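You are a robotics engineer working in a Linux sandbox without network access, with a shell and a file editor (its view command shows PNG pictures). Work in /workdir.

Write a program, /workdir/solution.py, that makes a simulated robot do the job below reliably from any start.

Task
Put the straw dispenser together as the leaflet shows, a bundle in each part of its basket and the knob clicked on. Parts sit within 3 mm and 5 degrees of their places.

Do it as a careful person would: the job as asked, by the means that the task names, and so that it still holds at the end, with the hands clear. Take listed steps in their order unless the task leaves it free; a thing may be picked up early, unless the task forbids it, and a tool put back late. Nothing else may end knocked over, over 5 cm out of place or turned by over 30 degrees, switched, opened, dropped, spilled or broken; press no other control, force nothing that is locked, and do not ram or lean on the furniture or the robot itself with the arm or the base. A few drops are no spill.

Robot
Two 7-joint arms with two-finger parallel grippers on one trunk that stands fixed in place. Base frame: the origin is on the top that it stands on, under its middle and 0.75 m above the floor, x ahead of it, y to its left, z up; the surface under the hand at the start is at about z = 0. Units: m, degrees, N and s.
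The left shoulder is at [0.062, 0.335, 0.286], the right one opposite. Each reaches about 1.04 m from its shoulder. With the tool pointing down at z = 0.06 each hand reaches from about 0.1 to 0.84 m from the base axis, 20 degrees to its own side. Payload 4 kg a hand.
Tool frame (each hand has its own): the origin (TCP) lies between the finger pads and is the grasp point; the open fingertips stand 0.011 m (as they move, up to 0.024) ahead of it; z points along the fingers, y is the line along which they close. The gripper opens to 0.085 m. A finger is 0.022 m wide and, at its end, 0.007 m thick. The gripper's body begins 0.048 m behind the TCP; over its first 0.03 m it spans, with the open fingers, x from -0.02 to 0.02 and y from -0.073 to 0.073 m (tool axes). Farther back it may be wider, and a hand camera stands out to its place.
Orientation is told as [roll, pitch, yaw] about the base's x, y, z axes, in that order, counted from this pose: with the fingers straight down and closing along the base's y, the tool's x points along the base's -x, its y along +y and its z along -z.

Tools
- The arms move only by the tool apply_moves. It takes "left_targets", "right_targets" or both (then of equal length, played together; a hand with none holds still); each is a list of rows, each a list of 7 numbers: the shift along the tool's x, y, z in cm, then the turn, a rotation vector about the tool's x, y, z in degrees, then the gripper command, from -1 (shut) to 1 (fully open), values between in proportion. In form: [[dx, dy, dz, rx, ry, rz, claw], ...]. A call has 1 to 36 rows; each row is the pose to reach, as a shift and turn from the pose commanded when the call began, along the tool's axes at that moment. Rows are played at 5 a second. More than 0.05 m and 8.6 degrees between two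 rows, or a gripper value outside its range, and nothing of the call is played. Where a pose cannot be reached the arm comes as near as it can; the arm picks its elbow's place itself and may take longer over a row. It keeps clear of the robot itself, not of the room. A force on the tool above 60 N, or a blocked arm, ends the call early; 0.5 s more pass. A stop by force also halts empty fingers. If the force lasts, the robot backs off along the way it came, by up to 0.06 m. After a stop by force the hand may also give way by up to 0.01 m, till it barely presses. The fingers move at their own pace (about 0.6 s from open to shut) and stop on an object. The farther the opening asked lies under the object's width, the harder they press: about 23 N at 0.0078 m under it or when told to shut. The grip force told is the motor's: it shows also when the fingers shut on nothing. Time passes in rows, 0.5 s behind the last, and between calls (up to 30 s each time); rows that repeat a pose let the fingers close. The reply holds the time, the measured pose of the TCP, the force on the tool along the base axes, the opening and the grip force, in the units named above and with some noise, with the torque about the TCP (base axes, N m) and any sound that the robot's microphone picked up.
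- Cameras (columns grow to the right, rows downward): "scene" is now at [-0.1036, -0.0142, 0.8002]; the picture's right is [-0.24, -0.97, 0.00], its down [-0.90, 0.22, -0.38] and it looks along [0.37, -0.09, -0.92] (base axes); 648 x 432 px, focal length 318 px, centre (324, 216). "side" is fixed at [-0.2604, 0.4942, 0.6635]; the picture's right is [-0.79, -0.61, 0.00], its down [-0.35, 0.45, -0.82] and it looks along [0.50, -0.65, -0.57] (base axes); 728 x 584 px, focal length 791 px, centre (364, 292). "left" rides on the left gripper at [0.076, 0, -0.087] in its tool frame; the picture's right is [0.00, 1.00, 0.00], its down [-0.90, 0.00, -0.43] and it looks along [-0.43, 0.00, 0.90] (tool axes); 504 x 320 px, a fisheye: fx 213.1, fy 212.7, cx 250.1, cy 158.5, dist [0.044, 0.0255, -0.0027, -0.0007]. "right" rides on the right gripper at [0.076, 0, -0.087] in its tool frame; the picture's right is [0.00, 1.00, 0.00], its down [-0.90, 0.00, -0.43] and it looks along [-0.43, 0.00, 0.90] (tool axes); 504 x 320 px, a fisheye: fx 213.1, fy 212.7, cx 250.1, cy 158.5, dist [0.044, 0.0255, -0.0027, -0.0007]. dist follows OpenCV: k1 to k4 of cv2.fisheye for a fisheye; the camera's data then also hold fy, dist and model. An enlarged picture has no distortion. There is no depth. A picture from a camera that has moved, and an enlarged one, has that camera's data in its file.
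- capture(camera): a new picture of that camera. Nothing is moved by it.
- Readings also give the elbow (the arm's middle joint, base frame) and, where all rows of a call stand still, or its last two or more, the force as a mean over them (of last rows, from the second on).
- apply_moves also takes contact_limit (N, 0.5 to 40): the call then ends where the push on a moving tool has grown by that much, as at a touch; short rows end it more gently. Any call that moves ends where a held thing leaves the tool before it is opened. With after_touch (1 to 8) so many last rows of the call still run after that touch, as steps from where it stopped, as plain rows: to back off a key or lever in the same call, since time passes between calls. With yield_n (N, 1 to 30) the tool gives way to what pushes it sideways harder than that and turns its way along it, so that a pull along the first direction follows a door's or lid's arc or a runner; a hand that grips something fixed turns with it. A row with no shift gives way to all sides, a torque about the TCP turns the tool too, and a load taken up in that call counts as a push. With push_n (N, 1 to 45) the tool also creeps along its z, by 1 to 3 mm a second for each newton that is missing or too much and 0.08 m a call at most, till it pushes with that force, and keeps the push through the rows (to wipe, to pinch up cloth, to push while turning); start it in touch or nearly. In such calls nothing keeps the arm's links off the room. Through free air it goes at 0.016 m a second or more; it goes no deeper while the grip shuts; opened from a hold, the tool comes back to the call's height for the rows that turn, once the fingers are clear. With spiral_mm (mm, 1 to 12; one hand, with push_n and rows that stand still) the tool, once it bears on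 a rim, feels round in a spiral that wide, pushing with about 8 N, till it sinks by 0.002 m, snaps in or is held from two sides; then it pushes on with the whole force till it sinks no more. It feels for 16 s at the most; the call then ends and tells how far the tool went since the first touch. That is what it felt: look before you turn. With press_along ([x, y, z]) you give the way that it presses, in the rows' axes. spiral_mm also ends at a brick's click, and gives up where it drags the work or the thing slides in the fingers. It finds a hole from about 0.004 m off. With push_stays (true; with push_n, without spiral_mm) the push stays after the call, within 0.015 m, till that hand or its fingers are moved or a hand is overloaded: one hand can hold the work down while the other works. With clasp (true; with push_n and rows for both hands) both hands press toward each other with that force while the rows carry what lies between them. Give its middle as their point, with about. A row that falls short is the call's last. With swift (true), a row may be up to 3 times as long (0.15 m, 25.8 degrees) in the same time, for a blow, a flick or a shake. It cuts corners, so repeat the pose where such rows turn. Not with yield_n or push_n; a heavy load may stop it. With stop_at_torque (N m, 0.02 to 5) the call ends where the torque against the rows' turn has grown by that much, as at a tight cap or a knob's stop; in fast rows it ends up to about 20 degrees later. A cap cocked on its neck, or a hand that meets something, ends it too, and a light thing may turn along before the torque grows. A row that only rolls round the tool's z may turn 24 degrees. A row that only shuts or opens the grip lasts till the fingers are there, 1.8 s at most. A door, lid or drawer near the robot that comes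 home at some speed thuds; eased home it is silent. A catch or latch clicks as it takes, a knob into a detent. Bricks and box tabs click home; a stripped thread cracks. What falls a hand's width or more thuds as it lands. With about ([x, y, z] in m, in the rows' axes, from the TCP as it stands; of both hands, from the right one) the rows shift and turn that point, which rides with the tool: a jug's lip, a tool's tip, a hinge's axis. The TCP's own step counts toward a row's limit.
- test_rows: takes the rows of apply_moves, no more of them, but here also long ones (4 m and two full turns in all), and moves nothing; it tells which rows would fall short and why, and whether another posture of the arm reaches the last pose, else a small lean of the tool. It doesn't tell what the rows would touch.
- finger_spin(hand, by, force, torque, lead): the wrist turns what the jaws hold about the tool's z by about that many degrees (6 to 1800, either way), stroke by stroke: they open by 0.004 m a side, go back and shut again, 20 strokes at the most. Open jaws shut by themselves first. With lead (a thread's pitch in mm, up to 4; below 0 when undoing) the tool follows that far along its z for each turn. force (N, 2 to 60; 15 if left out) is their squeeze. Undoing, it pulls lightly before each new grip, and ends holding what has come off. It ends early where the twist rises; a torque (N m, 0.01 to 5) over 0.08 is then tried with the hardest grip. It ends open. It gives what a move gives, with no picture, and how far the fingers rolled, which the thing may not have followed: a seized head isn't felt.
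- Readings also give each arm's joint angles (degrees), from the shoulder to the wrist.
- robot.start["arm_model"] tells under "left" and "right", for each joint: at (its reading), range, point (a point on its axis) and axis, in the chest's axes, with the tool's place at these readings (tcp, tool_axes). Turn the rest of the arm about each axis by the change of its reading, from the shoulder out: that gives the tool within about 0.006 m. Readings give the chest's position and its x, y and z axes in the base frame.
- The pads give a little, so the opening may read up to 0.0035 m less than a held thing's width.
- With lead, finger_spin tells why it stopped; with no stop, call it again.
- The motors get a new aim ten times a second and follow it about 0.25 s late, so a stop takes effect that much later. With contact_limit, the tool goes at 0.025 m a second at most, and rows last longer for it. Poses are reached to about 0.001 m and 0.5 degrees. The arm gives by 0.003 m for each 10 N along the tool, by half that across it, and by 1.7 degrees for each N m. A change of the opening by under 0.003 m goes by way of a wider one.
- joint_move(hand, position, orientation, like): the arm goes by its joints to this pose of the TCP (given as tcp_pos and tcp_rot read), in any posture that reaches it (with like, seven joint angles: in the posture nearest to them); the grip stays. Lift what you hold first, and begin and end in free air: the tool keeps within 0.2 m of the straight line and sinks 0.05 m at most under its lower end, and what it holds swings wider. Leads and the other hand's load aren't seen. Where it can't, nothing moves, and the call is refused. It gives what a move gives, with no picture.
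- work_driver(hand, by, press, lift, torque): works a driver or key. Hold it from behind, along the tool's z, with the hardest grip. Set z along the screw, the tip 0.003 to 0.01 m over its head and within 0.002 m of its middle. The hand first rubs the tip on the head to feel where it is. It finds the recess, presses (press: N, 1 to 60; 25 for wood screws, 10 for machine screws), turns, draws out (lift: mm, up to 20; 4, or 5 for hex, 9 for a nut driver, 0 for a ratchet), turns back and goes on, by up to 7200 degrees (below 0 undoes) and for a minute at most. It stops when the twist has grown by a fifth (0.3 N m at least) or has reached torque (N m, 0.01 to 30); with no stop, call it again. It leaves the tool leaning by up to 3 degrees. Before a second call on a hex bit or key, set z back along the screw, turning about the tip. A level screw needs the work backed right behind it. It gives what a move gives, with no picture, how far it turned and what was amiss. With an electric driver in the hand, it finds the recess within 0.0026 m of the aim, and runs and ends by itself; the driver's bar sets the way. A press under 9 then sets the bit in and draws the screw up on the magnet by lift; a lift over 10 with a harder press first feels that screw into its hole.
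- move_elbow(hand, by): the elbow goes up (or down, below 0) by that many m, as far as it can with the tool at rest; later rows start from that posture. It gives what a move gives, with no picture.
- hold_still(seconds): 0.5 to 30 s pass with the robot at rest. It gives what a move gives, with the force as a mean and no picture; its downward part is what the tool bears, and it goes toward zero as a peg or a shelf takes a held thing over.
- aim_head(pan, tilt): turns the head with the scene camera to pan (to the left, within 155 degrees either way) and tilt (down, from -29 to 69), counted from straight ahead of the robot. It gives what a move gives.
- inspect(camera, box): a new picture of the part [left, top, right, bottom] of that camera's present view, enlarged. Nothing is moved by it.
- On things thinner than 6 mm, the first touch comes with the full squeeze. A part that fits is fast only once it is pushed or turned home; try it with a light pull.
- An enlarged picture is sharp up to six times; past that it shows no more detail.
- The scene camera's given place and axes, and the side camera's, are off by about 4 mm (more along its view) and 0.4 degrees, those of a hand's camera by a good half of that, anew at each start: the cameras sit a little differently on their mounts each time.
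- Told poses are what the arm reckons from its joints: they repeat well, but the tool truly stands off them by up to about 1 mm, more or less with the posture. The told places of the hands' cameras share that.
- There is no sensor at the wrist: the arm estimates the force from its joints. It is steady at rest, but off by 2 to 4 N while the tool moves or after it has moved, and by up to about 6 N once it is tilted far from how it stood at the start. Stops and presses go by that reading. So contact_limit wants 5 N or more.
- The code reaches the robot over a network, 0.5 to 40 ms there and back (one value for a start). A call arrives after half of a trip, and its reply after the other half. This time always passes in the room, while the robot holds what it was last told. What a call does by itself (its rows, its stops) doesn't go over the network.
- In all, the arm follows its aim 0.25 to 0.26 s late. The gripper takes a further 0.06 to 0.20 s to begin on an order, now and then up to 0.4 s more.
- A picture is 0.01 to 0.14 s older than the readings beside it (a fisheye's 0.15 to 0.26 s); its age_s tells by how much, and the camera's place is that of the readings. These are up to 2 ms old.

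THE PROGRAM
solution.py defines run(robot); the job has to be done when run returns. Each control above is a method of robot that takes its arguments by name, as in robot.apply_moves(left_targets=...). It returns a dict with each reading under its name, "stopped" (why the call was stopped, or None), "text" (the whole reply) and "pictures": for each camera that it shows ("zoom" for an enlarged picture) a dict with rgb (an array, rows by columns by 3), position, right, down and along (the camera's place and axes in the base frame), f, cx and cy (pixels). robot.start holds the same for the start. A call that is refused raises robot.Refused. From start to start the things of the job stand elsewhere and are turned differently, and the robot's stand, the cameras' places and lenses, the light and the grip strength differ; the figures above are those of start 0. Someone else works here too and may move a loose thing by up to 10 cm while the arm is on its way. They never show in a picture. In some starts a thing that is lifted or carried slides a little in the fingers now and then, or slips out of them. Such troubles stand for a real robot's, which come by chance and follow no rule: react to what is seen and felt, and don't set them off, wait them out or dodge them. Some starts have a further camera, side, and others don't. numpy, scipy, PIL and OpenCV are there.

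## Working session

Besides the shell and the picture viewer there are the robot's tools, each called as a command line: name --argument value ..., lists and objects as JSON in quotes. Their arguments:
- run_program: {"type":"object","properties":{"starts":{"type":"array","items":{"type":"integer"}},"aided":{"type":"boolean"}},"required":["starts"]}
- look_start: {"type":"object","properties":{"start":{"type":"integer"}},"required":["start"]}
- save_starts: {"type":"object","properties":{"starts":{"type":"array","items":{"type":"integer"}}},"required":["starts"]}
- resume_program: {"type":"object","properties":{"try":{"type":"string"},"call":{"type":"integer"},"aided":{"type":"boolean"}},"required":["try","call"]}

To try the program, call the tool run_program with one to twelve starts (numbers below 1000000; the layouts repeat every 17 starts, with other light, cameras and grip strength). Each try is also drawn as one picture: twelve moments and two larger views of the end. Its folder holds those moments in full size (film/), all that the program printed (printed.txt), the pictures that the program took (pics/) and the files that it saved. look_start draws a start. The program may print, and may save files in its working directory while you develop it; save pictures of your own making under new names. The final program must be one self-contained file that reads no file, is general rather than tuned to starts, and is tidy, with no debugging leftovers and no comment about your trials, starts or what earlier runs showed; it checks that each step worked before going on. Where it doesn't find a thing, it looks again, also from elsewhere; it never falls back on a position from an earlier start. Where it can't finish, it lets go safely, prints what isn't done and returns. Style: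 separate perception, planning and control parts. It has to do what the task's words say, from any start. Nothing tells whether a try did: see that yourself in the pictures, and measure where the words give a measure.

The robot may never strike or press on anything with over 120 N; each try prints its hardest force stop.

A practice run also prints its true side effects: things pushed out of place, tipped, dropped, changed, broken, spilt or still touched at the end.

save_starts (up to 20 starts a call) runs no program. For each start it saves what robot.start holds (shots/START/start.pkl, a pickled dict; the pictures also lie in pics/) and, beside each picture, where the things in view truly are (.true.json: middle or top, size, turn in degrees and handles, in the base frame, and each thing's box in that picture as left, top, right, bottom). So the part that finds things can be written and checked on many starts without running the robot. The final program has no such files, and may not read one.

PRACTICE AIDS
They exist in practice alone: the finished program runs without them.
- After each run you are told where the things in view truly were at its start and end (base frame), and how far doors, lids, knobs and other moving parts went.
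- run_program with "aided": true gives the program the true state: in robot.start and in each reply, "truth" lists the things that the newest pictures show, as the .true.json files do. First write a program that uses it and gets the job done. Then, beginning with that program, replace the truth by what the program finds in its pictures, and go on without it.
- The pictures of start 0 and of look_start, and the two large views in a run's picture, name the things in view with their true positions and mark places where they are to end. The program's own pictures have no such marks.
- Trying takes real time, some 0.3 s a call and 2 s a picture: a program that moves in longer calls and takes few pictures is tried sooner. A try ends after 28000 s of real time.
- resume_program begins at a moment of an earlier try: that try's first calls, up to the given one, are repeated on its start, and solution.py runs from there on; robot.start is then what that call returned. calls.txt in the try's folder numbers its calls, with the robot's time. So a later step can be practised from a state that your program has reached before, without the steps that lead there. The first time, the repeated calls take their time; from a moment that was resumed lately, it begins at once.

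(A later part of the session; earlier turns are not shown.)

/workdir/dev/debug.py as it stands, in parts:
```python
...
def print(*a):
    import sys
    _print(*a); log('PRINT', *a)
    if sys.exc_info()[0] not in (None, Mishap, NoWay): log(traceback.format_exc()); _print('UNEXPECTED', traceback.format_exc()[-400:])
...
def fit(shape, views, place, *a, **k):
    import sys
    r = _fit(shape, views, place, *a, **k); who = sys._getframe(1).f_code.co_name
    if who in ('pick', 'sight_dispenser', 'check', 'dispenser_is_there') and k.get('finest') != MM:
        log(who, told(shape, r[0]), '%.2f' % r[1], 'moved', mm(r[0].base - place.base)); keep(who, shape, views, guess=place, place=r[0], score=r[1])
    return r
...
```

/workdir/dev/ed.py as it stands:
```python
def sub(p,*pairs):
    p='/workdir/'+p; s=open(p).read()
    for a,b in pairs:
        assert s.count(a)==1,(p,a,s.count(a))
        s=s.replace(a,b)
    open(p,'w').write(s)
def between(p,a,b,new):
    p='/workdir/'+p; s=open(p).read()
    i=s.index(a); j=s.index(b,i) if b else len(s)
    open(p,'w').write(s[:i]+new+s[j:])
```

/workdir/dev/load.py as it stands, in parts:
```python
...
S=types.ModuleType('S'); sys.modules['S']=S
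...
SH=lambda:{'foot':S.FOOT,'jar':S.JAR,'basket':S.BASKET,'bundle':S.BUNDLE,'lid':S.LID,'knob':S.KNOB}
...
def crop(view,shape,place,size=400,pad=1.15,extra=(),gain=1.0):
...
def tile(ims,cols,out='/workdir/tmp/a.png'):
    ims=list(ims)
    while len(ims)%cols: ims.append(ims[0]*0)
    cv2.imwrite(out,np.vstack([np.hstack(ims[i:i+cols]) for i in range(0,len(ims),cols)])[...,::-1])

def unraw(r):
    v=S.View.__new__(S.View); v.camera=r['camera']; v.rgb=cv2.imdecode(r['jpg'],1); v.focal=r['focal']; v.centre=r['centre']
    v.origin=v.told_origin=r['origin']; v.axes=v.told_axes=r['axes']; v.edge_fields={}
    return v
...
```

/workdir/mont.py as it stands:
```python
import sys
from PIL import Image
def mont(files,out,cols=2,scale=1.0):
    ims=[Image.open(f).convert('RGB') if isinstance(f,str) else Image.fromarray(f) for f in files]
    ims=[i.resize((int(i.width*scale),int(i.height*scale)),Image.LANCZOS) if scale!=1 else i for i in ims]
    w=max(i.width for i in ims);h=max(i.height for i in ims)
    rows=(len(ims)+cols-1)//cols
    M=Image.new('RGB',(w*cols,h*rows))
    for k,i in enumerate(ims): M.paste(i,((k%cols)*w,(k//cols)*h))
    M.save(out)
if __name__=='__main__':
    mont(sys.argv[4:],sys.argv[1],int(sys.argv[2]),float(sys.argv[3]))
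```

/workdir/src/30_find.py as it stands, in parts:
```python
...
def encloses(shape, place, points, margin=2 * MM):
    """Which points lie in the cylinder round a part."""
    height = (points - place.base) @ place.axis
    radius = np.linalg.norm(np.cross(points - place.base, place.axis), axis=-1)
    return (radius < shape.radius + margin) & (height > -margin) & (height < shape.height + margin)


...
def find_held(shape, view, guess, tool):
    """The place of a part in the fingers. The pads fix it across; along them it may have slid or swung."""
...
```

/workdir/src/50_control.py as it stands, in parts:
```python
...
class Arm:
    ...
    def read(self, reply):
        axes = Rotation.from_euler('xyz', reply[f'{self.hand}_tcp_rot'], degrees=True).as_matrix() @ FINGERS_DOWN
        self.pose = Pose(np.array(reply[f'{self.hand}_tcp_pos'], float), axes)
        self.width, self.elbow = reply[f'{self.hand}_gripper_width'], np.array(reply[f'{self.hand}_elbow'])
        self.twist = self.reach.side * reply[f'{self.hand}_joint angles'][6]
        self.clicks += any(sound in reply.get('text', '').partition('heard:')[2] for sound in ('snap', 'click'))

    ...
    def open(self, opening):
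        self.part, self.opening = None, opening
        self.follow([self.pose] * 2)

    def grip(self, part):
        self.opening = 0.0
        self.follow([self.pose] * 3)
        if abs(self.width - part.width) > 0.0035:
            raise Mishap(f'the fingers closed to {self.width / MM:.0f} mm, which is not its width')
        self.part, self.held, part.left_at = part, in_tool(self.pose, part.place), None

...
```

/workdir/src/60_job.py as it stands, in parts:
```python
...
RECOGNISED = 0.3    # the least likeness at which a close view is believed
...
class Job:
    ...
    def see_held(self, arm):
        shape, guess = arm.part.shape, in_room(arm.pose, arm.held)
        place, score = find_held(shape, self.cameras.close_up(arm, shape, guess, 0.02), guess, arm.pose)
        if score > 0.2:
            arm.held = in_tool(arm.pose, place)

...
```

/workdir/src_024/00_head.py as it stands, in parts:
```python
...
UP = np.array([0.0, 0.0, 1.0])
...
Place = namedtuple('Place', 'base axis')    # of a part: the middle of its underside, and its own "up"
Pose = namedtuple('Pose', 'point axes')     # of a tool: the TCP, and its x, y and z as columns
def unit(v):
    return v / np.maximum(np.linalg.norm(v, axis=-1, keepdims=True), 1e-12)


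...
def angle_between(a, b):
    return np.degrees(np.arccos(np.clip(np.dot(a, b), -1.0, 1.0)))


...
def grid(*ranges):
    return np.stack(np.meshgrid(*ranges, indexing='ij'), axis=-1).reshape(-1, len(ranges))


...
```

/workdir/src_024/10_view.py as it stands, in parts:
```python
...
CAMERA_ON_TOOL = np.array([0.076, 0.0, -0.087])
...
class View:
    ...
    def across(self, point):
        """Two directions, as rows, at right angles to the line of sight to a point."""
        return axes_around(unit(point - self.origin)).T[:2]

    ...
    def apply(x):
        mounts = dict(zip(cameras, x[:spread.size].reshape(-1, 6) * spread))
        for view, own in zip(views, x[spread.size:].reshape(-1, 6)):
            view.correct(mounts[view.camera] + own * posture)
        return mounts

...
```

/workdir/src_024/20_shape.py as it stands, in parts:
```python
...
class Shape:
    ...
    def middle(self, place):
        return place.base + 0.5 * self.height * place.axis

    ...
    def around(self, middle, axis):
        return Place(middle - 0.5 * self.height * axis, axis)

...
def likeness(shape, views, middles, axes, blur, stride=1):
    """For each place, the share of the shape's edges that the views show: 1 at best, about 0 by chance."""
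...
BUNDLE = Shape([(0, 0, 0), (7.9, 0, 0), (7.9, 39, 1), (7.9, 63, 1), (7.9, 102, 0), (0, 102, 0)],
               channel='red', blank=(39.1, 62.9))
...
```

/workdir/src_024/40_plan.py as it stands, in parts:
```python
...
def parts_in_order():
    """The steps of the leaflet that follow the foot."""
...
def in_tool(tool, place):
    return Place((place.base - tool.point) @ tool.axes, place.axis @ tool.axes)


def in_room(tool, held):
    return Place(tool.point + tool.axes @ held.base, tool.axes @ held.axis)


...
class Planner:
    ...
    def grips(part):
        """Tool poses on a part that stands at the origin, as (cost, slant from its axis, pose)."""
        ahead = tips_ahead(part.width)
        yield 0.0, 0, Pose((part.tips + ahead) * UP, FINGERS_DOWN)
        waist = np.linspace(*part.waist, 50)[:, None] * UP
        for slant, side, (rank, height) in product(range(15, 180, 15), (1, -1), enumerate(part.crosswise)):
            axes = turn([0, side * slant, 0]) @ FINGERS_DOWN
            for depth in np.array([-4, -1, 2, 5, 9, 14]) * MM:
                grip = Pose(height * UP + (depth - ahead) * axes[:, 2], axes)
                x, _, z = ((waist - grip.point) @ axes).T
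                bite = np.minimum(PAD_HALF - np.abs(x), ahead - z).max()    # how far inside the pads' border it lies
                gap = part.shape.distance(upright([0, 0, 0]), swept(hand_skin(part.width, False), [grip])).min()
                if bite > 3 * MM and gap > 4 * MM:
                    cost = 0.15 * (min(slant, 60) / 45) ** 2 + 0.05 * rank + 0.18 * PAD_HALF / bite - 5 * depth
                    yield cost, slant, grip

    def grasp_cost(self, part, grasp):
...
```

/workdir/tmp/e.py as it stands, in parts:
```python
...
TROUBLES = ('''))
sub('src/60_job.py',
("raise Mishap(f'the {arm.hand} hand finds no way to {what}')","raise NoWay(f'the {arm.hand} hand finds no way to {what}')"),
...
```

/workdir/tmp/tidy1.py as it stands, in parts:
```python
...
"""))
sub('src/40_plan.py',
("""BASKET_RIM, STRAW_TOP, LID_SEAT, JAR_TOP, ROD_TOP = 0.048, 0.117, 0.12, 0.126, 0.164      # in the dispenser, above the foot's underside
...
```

```bash
cd /workdir && cat > tmp/t39.py <<'EOF'
import pickle,numpy as np
np.set_printoptions(precision=1,suppress=True,linewidth=200)
out=pickle.load(open('tmp/t38.pkl','rb'))
for o in out:
    R=o['R']
    if np.linalg.norm(R['prior'][0])>2.5 or R['old'][1]>1.2*R['across'][1]:
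        print(o['run'],o['call'],'sl %.0f'%o['slant'],' | '.join('%s %s %.2f %.0f'%(k,R[k][0],R[k][1],R[k][3]) for k in ('prior','across','full','old')))
EOF
python3 tmp/t39.py
```

```text
016_start20 325 sl 0 prior [1.  0.5 1.5] 0.34 0 | across [-0.   0.2  1. ] 0.50 0 | full [ 2.7  0.1 -5.1] 0.61 3 | old [ 2.7  0.1 -5.1] 0.61 3
016_start28 170 sl -15 prior [ 3.   1.3 -0.3] 0.16 0 | across [ 2.5 -0.1 -0.5] 0.43 0 | full [ 1.8 -0.2 -1.5] 0.60 3 | old [ 1.8 -0.2 -1.5] 0.60 3
016_start28 175 sl -15 prior [3.1 0.6 0.4] 0.30 0 | across [ 2.3 -0.   0. ] 0.45 0 | full [ 1.8 -0.  -0.9] 0.61 3 | old [ 1.8 -0.  -0.9] 0.61 3
016_start28 207 sl -30 prior [ 2.6  0.2 -0.8] 0.56 0 | across [ 2.8 -0.2 -0.7] 0.63 0 | full [ 2.2 -0.2 -1.4] 0.73 4 | old [ 2.2 -0.2 -1.4] 0.73 4
018_start31 226 sl 15 prior [-2.8  0.1 -0.1] 0.14 0 | across [-0.3 -0.6  1.3] 0.34 0 | full [ 0.9 -0.8 -2. ] 0.52 3 | old [ 0.9 -0.8 -2. ] 0.52 3
018_start31 231 sl 15 prior [-3.  -0.4 -0.5] 0.27 0 | across [-0.6 -0.5  0.9] 0.35 0 | full [-0.3 -0.5 -0.8] 0.56 3 | old [-0.3 -0.5 -0.8] 0.56 3
018_start31 266 sl -0 prior [-0.1  0.1 -1.9] 0.32 0 | across [ 0.3  0.9 -1.7] 0.49 0 | full [ 0.7  0.7 -2.7] 0.61 2 | old [ 0.7  0.7 -2.7] 0.61 2
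019_start5 491 sl 45 prior [ 0.4 -0.5  0.6] 0.21 0 | across [ 0.2 -0.9  0.4] 0.23 0 | full [ 2.1 -0.4 -1.6] 0.37 2 | old [ 2.1 -0.4 -1.6] 0.37 2
019_start5 504 sl 45 prior [-0.6 -0.2  0.1] 0.22 0 | across [-0.5 -0.8  0.2] 0.25 0 | full [ 1.  -0.1 -1.6] 0.39 2 | old [ 1.  -0.1 -1.6] 0.39 2
019_start5 510 sl 45 prior [-0.5  0.5 -0.1] 0.15 0 | across [-1.2  0.3 -0.6] 0.19 0 | full [ 0.5  0.  -3.1] 0.25 1 | old [10.3  0.1  7.2] 0.49 15
019_start5 518 sl 45 prior [-0.1 -0.6  0.2] 0.13 0 | across [-0.9 -0.7 -0.4] 0.18 0 | full [ 0.7 -1.2 -2.9] 0.24 1 | old [ 9.4 -0.4  7.7] 0.50 14
019_start5 526 sl 45 prior [-0.2  0.2 -0.3] 0.14 0 | across [-0.9 -0.  -0.8] 0.18 0 | full [ 0.8 -0.4 -3.3] 0.25 1 | old [7.8 0.2 6.1] 0.51 11
019_start5 534 sl 45 prior [0.3 0.2 0.1] 0.15 0 | across [-0.3  0.1 -0.4] 0.19 0 | full [ 3.1  0.5 -4.6] 0.25 0 | old [10.8  0.5  8.1] 0.51 15
019_start5 542 sl 45 prior [-0.2  0.   0.4] 0.15 0 | across [-0.8  0.  -0. ] 0.18 0 | full [ 2.9  0.2 -4.6] 0.25 0 | old [7.1 0.  6.3] 0.50 11
019_start5 552 sl 45 prior [ 0.2 -0.2  0.6] 0.13 0 | across [-0.8 -0.1 -0.1] 0.16 0 | full [ 3.5  0.2 -2.9] 0.27 2 | old [ 7.  -1.2  5.4] 0.51 10
019_start5 559 sl 45 prior [-0.4  0.1  0.3] 0.17 0 | across [-1.8 -0.1 -0.7] 0.22 0 | full [ 1.9  0.4 -2.3] 0.36 2 | old [10.  -0.2  9.2] 0.44 16
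019_start5 638 sl -75 prior [-0.2 -0.3 -0.4] 0.53 0 | across [ 0.   0.1 -0.3] 0.56 0 | full [-0.5  0.1  1.2] 0.76 2 | old [-0.5  0.1  1.2] 0.76 2
019_start5 645 sl -75 prior [-0.  -1.4 -1.1] 0.54 0 | across [ 0.5 -0.8 -0.9] 0.64 0 | full [-0.5 -0.8  1.3] 0.81 1 | old [-0.5 -0.8  1.3] 0.81 1
020_start9 308 sl -0 prior [-0.8 -0.9 -0.4] 0.43 0 | across [-0.5 -1.5 -0.2] 0.51 0 | full [ 0.5 -1.4 -2.4] 0.61 2 | old [ 0.5 -1.4 -2.4] 0.61 2
020_start9 313 sl -0 prior [ 0.1 -1.6  0.3] 0.50 0 | across [ 0.4 -1.8  0.5] 0.53 0 | full [ 1.8 -1.7 -2.8] 0.64 2 | old [ 1.8 -1.7 -2.8] 0.64 2
021_start10 517 sl 0 prior [-0.7  0.4 -2.5] 0.46 0 | across [-0.   0.4 -2.2] 0.55 0 | full [-0.3  0.4 -1.8] 0.57 1 | old [-0.8  0.4 -0.5] 0.56 0
021_start4 384 sl -75 prior [-1.4  0.6  0.3] 0.17 0 | across [-0.2 -1.6  0.7] 0.57 0 | full [-0.5 -1.4  2.6] 0.80 2 | old [-0.5 -1.4  2.6] 0.80 2
021_start9 630 sl -60 prior [-41.2   0.5  -5.4] 0.06 0 | across [-43.6  -0.   -7.4] 0.16 0 | full [-43.3  -0.1  -7.3] 0.19 15 | old [-43.3  -0.1  -7.3] 0.19 15
022_start35 247 sl 0 prior [ 0.3 -0.5  0.2] 0.45 0 | across [ 0.4 -1.1  0.3] 0.54 0 | full [ 2.  -0.9 -3.1] 0.67 2 | old [ 2.  -0.9 -3.1] 0.67 2
022_start35 251 sl 0 prior [ 0.1 -0.7 -0.4] 0.47 0 | across [-0.1 -1.1 -0.5] 0.54 0 | full [ 1.3 -0.9 -3.5] 0.65 2 | old [ 1.3 -0.9 -3.5] 0.65 2
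022_start38 157 sl 0 prior [ 1.  -0.1 -2.6] 0.13 0 | across [ 2.5  0.7 -1.8] 0.59 0 | full [1.3 0.8 0.9] 0.61 1 | old [ 1.8  0.7 -0.4] 0.60 0
022_start38 162 sl 0 prior [ 0.4 -0.5 -4.8] 0.43 0 | across [ 1.9 -0.5 -4. ] 0.58 0 | full [ 0.8 -0.5 -1.4] 0.66 1 | old [ 0.3 -0.5 -0.4] 0.65 0
022_start38 238 sl 0 prior [1.6 0.7 0.8] 0.22 0 | across [ 0.8 -0.2  0.4] 0.46 0 | full [ 1.5 -0.  -1.2] 0.56 1 | old [ 1.5 -0.  -1.2] 0.56 1
022_start43 207 sl 0 prior [1.6 0.4 0.6] 0.29 0 | across [ 0.8 -0.5  0.2] 0.50 0 | full [ 1.8 -0.3 -1.8] 0.60 1 | old [ 1.8 -0.3 -1.8] 0.60 1
022_start45 203 sl -15 prior [ 3.  -0.3 -0.7] 0.45 0 | across [ 2.  -0.1 -1.1] 0.46 0 | full [ 1.1 -0.2  2.3] 0.58 1 | old [-0.4 -0.2  6.6] 0.59 0
022_start45 208 sl -15 prior [2.5 0.1 0.7] 0.22 0 | across [2.4 1.  0.7] 0.52 0 | full [ 2.5  1.  -2.5] 0.67 5 | old [ 2.5  1.  -2.5] 0.67 5
022_start45 251 sl 15 prior [-1.2  0.3 -0.2] 0.18 0 | across [ 0.9 -0.2  1.1] 0.36 0 | full [ 3.9 -0.1 -5.4] 0.52 1 | old [ 5.  -0.1 -7.8] 0.50 0
022_start45 256 sl 15 prior [-1.9 -0.3 -0.2] 0.20 0 | across [ 0.2 -0.5  1. ] 0.38 0 | full [ 3.2 -0.5 -5.3] 0.50 1 | old [ 3.2 -0.5 -5.3] 0.50 1
022_start49 210 sl 0 prior [-0.   0.8  0.2] 0.44 0 | across [0.4 0.3 0.5] 0.52 0 | full [ 2.6  0.3 -4.5] 0.63 2 | old [ 2.6  0.3 -4.5] 0.63 2
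022_start49 249 sl -15 prior [ 1.9 -0.4  0.1] 0.33 0 | across [ 1.7 -0.8 -0.1] 0.36 0 | full [-1.8 -0.8  5.1] 0.57 1 | old [-3.9 -0.9 11.1] 0.57 0
022_start49 254 sl -15 prior [ 2.4  0.2 -0.3] 0.43 0 | across [ 0.4 -0.3 -1.2] 0.52 0 | full [-0.1 -0.3  1.2] 0.69 3 | old [-0.1 -0.3  1.2] 0.69 3
023_start52 532 sl -15 prior [-0.4  0.5  3.3] 0.38 0 | across [-0.1 -0.1  3.5] 0.48 0 | full [ 2.1 -0.3 -2.5] 0.66 3 | old [ 2.1 -0.3 -2.5] 0.66 3
023_start52 537 sl -15 prior [0.2 0.4 2.7] 0.46 0 | across [-0.6  0.3  2.3] 0.58 0 | full [ 1.5  0.2 -2.9] 0.70 3 | old [ 1.5  0.2 -2.9] 0.70 3
023_start56 519 sl 60 prior [-0.9 -0.1  1.1] 0.19 0 | across [-1.8 -1.   0.5] 0.56 0 | full [-0.1 -0.9 -1.7] 0.69 1 | old [-0.1 -0.9 -1.7] 0.69 1
025_start1707 199 sl -0 prior [1.1 0.5 0.5] 0.48 0 | across [1.5 0.7 0.7] 0.53 0 | full [ 3.4  0.6 -3.4] 0.67 2 | old [ 3.4  0.6 -3.4] 0.67 2
025_start1708 245 sl 0 prior [0.1 0.1 0.1] 0.39 0 | across [ 0.4 -0.7  0.2] 0.50 0 | full [ 0.3 -0.4  0.2] 0.63 1 | old [ 0.3 -0.4  0.2] 0.63 1
025_start1708 250 sl 0 prior [0.3 0.  0. ] 0.34 0 | across [ 0.8 -0.9  0.3] 0.49 0 | full [ 1.8 -0.7 -2. ] 0.66 2 | old [ 1.8 -0.7 -2. ] 0.66 2
025_start1711 355 sl -15 prior [ 1.2  0.8 -0.4] 0.36 0 | across [ 0.9  0.9 -0.6] 0.37 0 | full [ 0.5  0.7 -2.8] 0.68 5 | old [ 0.5  0.7 -2.8] 0.68 5
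025_start1711 360 sl -15 prior [ 2.3  1.1 -0.9] 0.48 0 | across [ 2.6  1.  -0.8] 0.49 0 | full [ 2.7  0.8 -2.9] 0.72 4 | old [ 2.7  0.8 -2.9] 0.72 4
025_start1711 435 sl -0 prior [-0.4  0.7  0.8] 0.54 0 | across [-0.5  0.8  0.7] 0.55 0 | full [ 2.2  0.8 -4.9] 0.66 2 | old [ 2.2  0.8 -4.9] 0.66 2
025_start1711 468 sl 15 prior [-1.2 -0.6 -0.7] 0.19 0 | across [1.  0.1 0.6] 0.37 0 | full [ 4.6  0.1 -7.1] 0.52 1 | old [ 5.3  0.2 -8.5] 0.50 0
025_start1711 473 sl 15 prior [-1.7  0.2 -0.3] 0.20 0 | across [0.3 1.2 0.9] 0.35 0 | full [ 2.   1.1 -2.6] 0.49 2 | old [ 4.8  1.1 -8.2] 0.47 0
025_start1728 230 sl 15 prior [-1.8 -0.1  0.4] 0.13 0 | across [ 0.9 -1.1  2. ] 0.34 0 | full [ 2.1 -1.  -1.7] 0.51 3 | old [ 2.1 -1.  -1.7] 0.51 3
025_start1728 235 sl 15 prior [-2.1 -0.2  0.3] 0.12 0 | across [-0.3 -1.5  1.4] 0.24 0 | full [-0.  -1.4 -3.2] 0.41 6 | old [-9.7 -0.6 10.6] 0.54 14
025_start1728 246 sl 15 prior [-9.3  0.2 -0.7] 0.17 0 | across [-8.8 -1.7 -0.3] 0.22 0 | full [-5.  -1.2 -2.6] 0.48 13 | old [-16.3   0.1  18.9] 0.53 12
025_start1728 253 sl 15 prior [-8.8  0.4 -0.6] 0.15 0 | across [-8.  -1.4 -0.1] 0.23 0 | full [-4.6 -0.6 -1.4] 0.46 12 | old [-18.6   0.6  25.9] 0.59 12
025_start1728 260 sl 15 prior [-8.8  0.2  0. ] 0.17 0 | across [-8.  -1.7  0.5] 0.23 0 | full [-4.4 -1.  -1.3] 0.45 10 | old [-15.7   0.2  20.4] 0.53 12
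025_start1728 264 sl 15 prior [-8.6  0.6 -1.1] 0.07 0 | across [-7.6 -0.7 -0.5] 0.24 0 | full [ -1.1  -0.5 -11.9] 0.37 4 | old [-17.9   1.3  24.5] 0.51 12
025_start1728 277 sl 15 prior [-20.8  -0.1   1.5] 0.06 0 | across [-20.3   1.7   1.8] 0.19 0 | full [-23.2   1.9   2.3] 0.35 3 | old [ 1.9 -0.9 -7.7] 0.54 19
025_start1728 285 sl 15 prior [-20.5   0.5   1.4] 0.07 0 | across [-20.1   2.4   1.6] 0.20 0 | full [-23.1   2.7   2.2] 0.34 3 | old [ 4.  -0.4 -8. ] 0.66 25
025_start1728 289 sl 15 prior [-19.5   0.    1. ] 0.03 0 | across [-18.7  -2.1   1.4] 0.20 0 | full [-16.9   1.6  -0.9] 0.33 2 | old [ 5.2 -0.7 -8.2] 0.65 25
025_start1728 301 sl 15 prior [-20.7   0.2   1.3] 0.06 0 | across [-20.4   2.3   1.5] 0.20 0 | full [-23.2   2.5   2.4] 0.35 2 | old [ 3.7 -0.5 -8.1] 0.66 25
025_start1728 305 sl 15 prior [-19.7  -0.2   0.8] 0.04 0 | across [-19.   -2.1   1.2] 0.20 0 | full [-19.4   1.8  -0.7] 0.34 2 | old [ 4.8 -0.8 -8.3] 0.65 25
025_start1728 320 sl 15 prior [-43.4   0.5  19.1] 0.01 0 | across [-43.9  -1.6  18.8] 0.09 0 | full [-38.8   2.8  14.7] 0.34 9 | old [-13.4  -0.4  13. ] 0.45 28
```

```bash
cd /workdir && cat > tmp/t40.py <<'EOF'
exec(open('dev/load.py').read())
H=[h for h in pickle.load(open('tmp/held.pkl','rb')) if h['shape']=='bundle']
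MM=S.MM; sh=S.BUNDLE; ims=[]
for run,call in (('022_start35',247),('025_start1711',355),('025_start1728',235),('019_start5',510),('022_start49',249),('025_start1711',468)):
    h=[h for h in H if h['run']==run and h['call']==call][0]
    v=unraw(h['view']); tool=S.Pose(*h['tool']); guess=S.in_room(tool,S.Place(*h['first']))
    ims.append(crop(v,sh,guess,size=480,pad=1.3,extra=[(sh,S.Place(*h['place']),(0,128,255))]))
tile(ims,3)
EOF
python3 tmp/t40.py
```

```text
(no output)
```

View /workdir/tmp/a.png

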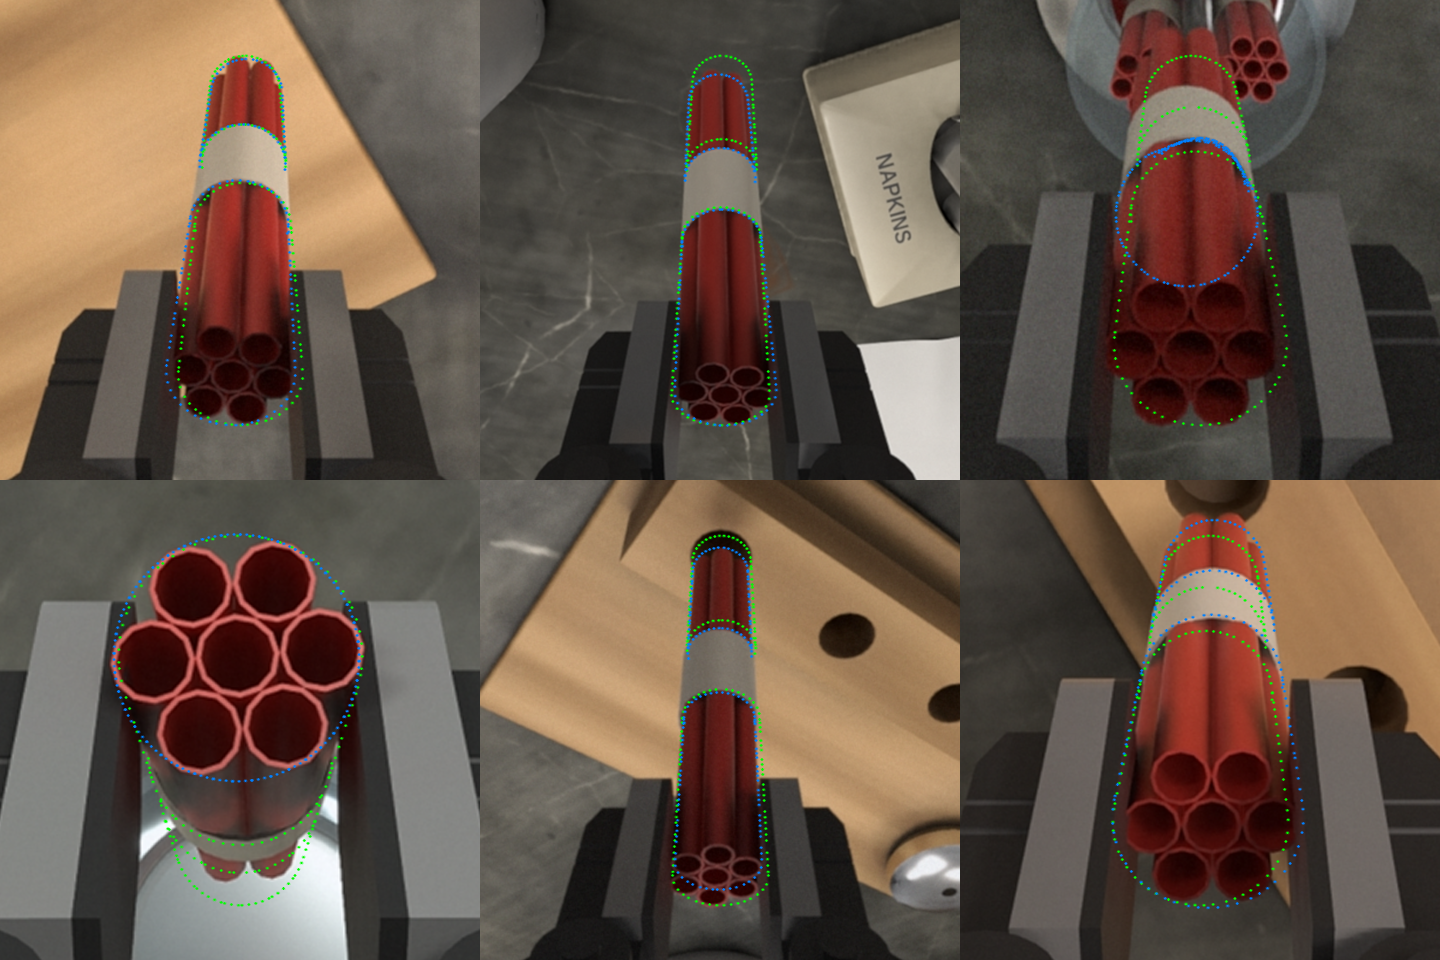

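```bash
cd /workdir && cp -r src src_025 && python3 - <<'EOF'
exec(open('dev/ed.py').read())
between('src/30_find.py','def find_held(',None,'''def find_held(shape, view, guess, tool):
    """The place of a part in the fingers. The pads fix it across; along them it may have slid or swung.
    A bundle's outline tells little of its distance, and seen end-on it would suit any arc."""
    def telling(middles, axes):
        return (np.abs(np.sum(unit(middles - view.origin) * axes, axis=-1)) < 0.992) | (shape is not BUNDLE)

    def merit(place, score, trust):
        return score * trust * telling(shape.middle(place), place.axis) * encloses(shape, place, pads).any()

    x, y, z = tool.axes.T
    pads = tool.point + grid(np.arange(-10, 11, 5.0), np.arange(-14, 23, 4.0)) * MM @ [x, z]
    offsets = grid(np.arange(-6, 7, 2.0) * MM, np.arange(-8, 25, 2.0) * MM, np.arange(-30, 31, 2.0))
    swings = Rotation.from_rotvec(offsets[:, 2:] * y, degrees=True)
    middles = tool.point + swings.apply(shape.middle(guess) - tool.point) + offsets[:, :2] @ [x, z]
    axes = swings.apply(guess.axis)
    best = np.argmax(likeness(shape, [view], middles, axes, 1.2 * MM, 3) * telling(middles, axes))
    moved = shape.around(middles[best], axes[best])
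    shifts, turns = np.array([x, 0.4 * y, z]) * MM, (y, 0.4 * x)
    trials = ((guess, shifts, (), 1.0), (guess, shifts, turns, 0.93), (moved, shifts, turns, 0.85))
    if shape is BUNDLE:
        trials = ((guess, 0.7 * MM * view.across(shape.middle(guess)), turns, 1.0), (moved, shifts, turns, 0.8))
    results = [(*fit(shape, [view], *trial, blur=1.2 * MM, finest=shape.detail), trust) for *trial, trust in trials]
    place, score, trust = max(results, key=lambda result: merit(*result))
    return place, merit(place, score, 1.0)
''')
EOF
cat > tmp/t41.py <<'EOF'
exec(open('dev/load.py').read())
H=pickle.load(open('tmp/held.pkl','rb')); MM=S.MM; E={}; last=None
for h in H:
    if len(sys.argv)>1 and h['shape']!=sys.argv[1]: continue
    sh=SH()[h['shape']]; v=unraw(h['view']); tool=S.Pose(*h['tool'])
    if (h['run'],h['grip'])!=last: held=S.Place(*h['first']); last=(h['run'],h['grip'])
    p,s=S.find_held(sh,v,S.in_room(tool,held),tool)
    if s>0.2: held=S.in_tool(tool,p)
    tr=(h['truth']-tool.point)@tool.axes; e=(sh.middle(held)-tr)*1000; old=(sh.middle(S.in_tool(tool,S.Place(*h['place'])))-tr)*1000
    t=S.angle_between(tool.axes@held.axis,S.UP); dt=min(abs(t-h['tilt']),abs(180-t-h['tilt']))
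    t=S.angle_between(h['place'][1],S.UP); odt=min(abs(t-h['tilt']),abs(180-t-h['tilt']))
    E.setdefault(h['shape'],[]).append(np.r_[e,dt,old,odt])
    if np.linalg.norm(e)>4 or s<0.2: print(h['run'],h['call'],h['shape'],'sl %.0f'%np.degrees(np.arctan2(h['first'][1][0],-h['first'][1][2])),e,'%.1f'%dt,'%.2f'%s,'old',old,'%.1f'%odt)
for k,e in E.items():
    q=np.percentile(np.abs(e),[50,90,98],axis=0).T.round(1).tolist(); print(k,len(e),'new',q[:4],'\n   old',q[4:])
EOF
time python3 tmp/t41.py
```

```text
019_start5 552 bundle sl 45 [ -5.6    2.36 -11.67] 15.0 0.21 old [10.44  0.49  7.93] 13.8
019_start5 559 bundle sl 45 [ -7.13   2.38 -12.77] 16.6 0.23 old [8.74 0.51 8.68] 12.7
021_start9 630 bundle sl -60 [-41.23   0.52  -5.38] 32.7 0.17 old [-43.29  -0.08  -7.26] 17.7
022_start38 162 bundle sl 0 [ 1.99 -0.54 -3.97] 1.4 0.64 old [ 0.32 -0.53 -0.42] 0.2
023_start55 277 basket sl 60 [-1.53 -1.58 -1.37] 2.0 0.16 old [-27.31  -3.86  -9.35] 33.5
023_start63 388 basket sl 75 [-0.17  0.4  -0.58] 0.2 0.15 old [-3.06 -0.85  1.  ] 0.4
023_start64 280 basket sl 75 [0.53 0.52 0.19] 0.9 0.14 old [1.47 0.09 0.37] 0.9
025_start1728 246 bundle sl 15 [ 2.77 -1.34 -5.55] 1.6 0.59 old [-21.27   0.56  26.45] 27.4
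025_start1728 253 bundle sl 15 [ 3.65 -1.01 -5.26] 2.0 0.65 old [-19.5    0.61  27.01] 26.3
025_start1728 260 bundle sl 15 [ 3.67 -1.33 -4.68] 2.2 0.65 old [-19.51   0.31  27.62] 26.5
025_start1728 264 bundle sl 15 [ 4.11 -0.37 -5.65] 2.3 0.59 old [-20.61   1.17  29.93] 26.8
025_start1728 285 bundle sl 15 [ 4.56 -0.39 -9.58] 6.4 0.66 old [-22.43   0.98  23.71] 10.3
025_start1728 289 bundle sl 15 [ 5.82 -0.72 -9.92] 6.5 0.65 old [-22.18   0.61  25.77] 43.7
025_start1728 301 bundle sl 15 [ 4.26 -0.5  -9.74] 6.2 0.66 old [-22.75   0.85  23.58] 10.1
025_start1728 305 bundle sl 15 [  5.42  -0.77 -10.14] 6.3 0.65 old [-22.44   0.56  25.26] 43.8
025_start1728 320 bundle sl 15 [-12.18  -0.16  10.97] 43.3 0.44 old [-34.27   1.18  30.69] 84.8
jar 127 new [[0.4, 0.9, 1.5], [0.5, 1.1, 1.8], [0.9, 1.4, 1.9], [0.1, 0.4, 0.6]] 
   old [[0.4, 0.9, 1.5], [0.5, 1.1, 1.8], [0.9, 1.4, 1.9], [0.1, 0.4, 0.6]]
basket 116 new [[0.5, 1.3, 1.7], [0.5, 1.1, 1.3], [0.5, 1.0, 1.5], [0.1, 0.5, 1.0]] 
   old [[0.6, 1.4, 2.0], [0.5, 1.1, 1.3], [0.5, 1.0, 1.7], [0.1, 0.5, 1.0]]
bundle 315 new [[0.6, 1.6, 4.5], [0.5, 1.3, 1.7], [0.4, 1.2, 8.5], [0.5, 1.7, 6.4]] 
   old [[0.9, 3.4, 21.9], [0.5, 1.2, 1.5], [1.2, 5.7, 24.8], [0.5, 2.8, 23.9]]
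lid 83 new [[0.4, 0.9, 1.4], [0.3, 1.0, 1.6], [0.3, 0.7, 1.1], [0.3, 1.0, 1.3]] 
   old [[0.4, 0.9, 1.4], [0.3, 1.0, 1.6], [0.3, 0.7, 1.1], [0.3, 1.0, 1.3]]
knob 89 new [[0.6, 1.5, 2.0], [0.4, 1.0, 1.5], [1.4, 2.2, 2.4], [0.4, 1.4, 1.9]] 
   old [[0.6, 1.5, 2.0], [0.4, 1.0, 1.5], [1.4, 2.2, 2.4], [0.4, 1.4, 1.9]]
real	1m13.951s
user	1m11.479s
sys	0m3.740s
```

```bash
cd /workdir && python3 - <<'EOF'
exec(open('dev/ed.py').read())
sub('src/40_plan.py',
("""                    yield cost, slant, grip
""","""                    sight = unit(grip.point + axes @ CAMERA_ON_TOOL - part.shape.height / 2 * UP)
                    yield cost + 0.15 * (part.shape is BUNDLE and sight[2] > 0.95), slant, grip
"""),
('''        """Tool poses on a part that stands at the origin, as (cost, slant from its axis, pose)."""
''','''        """Tool poses on a part that stands at the origin, as (cost, slant from its axis, pose).
        Those from which the camera would see a bundle end-on count as worse."""
'''))
EOF
cat > tmp/t42.py <<'EOF'
exec(open('dev/load.py').read())
p=S.parts_in_order()[2]; seen=set()
for c,sl,g in S.Planner.grips(p):
    k=(sl,np.sign(g.axes[0,2]))
    if k in seen: continue
    seen.add(k); print(k,'%.2f'%c,'%.0f'%S.angle_between(S.unit(g.point+g.axes@S.CAMERA_ON_TOOL-0.051*S.UP),S.UP))
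H=pickle.load(open('tmp/held.pkl','rb'))
for n,sh in SH().items():
    L=[h for h in H if h['shape']==n]; print(n,np.percentile([h['score'] for h in L],[0,2,10,50]))
    for h in L:
        if 0.2<h['score']<0.3:
            tool=S.Pose(*h['tool']); print('   ',h['run'],h['call'],'%.2f'%h['score'],(sh.middle(S.Place(*h['guess']))-h['truth'])*1000,(sh.middle(S.Place(*h['place']))-h['truth'])*1000)
EOF
python3 tmp/t42.py
```

```text
(0, np.float64(0.0)) 0.00 27
(15, np.float64(-1.0)) 0.58 15
(15, np.float64(1.0)) 0.43 38
(30, np.float64(-1.0)) 0.69 3
(30, np.float64(1.0)) 0.54 50
(45, np.float64(-1.0)) 0.92 8
(45, np.float64(1.0)) 0.77 63
(60, np.float64(-1.0)) 0.65 19
(60, np.float64(1.0)) 0.65 77
(75, np.float64(-1.0)) 0.81 31
(75, np.float64(1.0)) 0.81 91
(90, np.float64(-1.0)) 0.64 42
(90, np.float64(1.0)) 0.64 108
(105, np.float64(-1.0)) 0.81 55
(105, np.float64(1.0)) 0.81 125
(120, np.float64(-1.0)) 0.66 68
(120, np.float64(1.0)) 0.66 144
(135, np.float64(-1.0)) 0.72 83
(135, np.float64(1.0)) 0.72 164
(150, np.float64(-1.0)) 0.67 99
(150, np.float64(1.0)) 0.67 175
(165, np.float64(-1.0)) 0.65 132
(165, np.float64(1.0)) 0.65 162Traceback (most recent call last):
  File "/workdir/tmp/t42.py", line 9, in <module>
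    L=[h for h in H if h['shape']==n]; print(n,np.percentile([h['score'] for h in L],[0,2,10,50]))
                                               ~~~~~~~~~~~~~^^^^^^^^^^^^^^^^^^^^^^^^^^^^^^^^^^^^^
    return _quantile_unchecked(
        a, q, axis, out, overwrite_input, method, keepdims, weights)
    return _ureduce(a,
                    func=_quantile_ureduce_func,
    ...<5 lines>...
                    overwrite_input=overwrite_input,
                    method=method)
    r = func(a, **kwargs)
    result = _quantile(arr,
                       quantiles=q,
    ...<2 lines>...
                       out=out,
                       weights=wgt)
    slices_having_nans = np.isnan(arr[-1, ...])
                                  ~~~^^^^^^^^^
IndexError: index -1 is out of bounds for axis 0 with size 0
```

```bash
cd /workdir && sed -i 's/^for n,sh in SH().items():/for n,sh in list(SH().items())[1:]:/; s/seen.add(k); print.*/seen.add(k)/' tmp/t42.py && python3 tmp/t42.py
```

```text
jar [0.35 0.38 0.43 0.5 ]
basket [0.14 0.23 0.66 0.7 ]
bundle [0.19 0.47 0.55 0.61]
lid [0.53 0.59 0.63 0.68]
knob [0.56 0.6  0.64 0.71]
```

```bash
cd /workdir && python3 - <<'EOF'
exec(open('dev/ed.py').read())
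sub('src/60_job.py',("""        if score > 0.2:
            arm.held""","""        if score > RECOGNISED:
            arm.held"""))
EOF
python3 dev/unused.py; awk 'length>120{print FILENAME": "FNR}' src/*.py; ./build.sh debug; head -8 dev/debug.py | cut -c1-80; cat dev/show.sh; python3 -c "print([(s,s%17) for s in range(2040,2057)])"
```

```text
2112 solution.py


# ---- development hooks (not part of the final file)
import pickle, time, traceback, functools
CAP = 2400; DROP = 0; DRAG = 0; LOG = open('log.txt', 'w'); DUMP = []; T0 = time
def log(*a):
    LOG.write('%4.0f %3d %3.0f %4.0f ' % (STATE['time'], STATE['calls'], time.pr
_print = print
#!/bin/sh
# brief view of logs: dev/show.sh runs/015*
for d in "$@"; do echo "== $d"; grep -E "PRINT|END|Traceback|Error|REFUSED|plan |ELBOW" $d/log.txt | cut -c1-150; done
[(2040, 0), (2041, 1), (2042, 2), (2043, 3), (2044, 4), (2045, 5), (2046, 6), (2047, 7), (2048, 8), (2049, 9), (2050, 10), (2051, 11), (2052, 12), (2053, 13), (2054, 14), (2055, 15), (2056, 16)]
```

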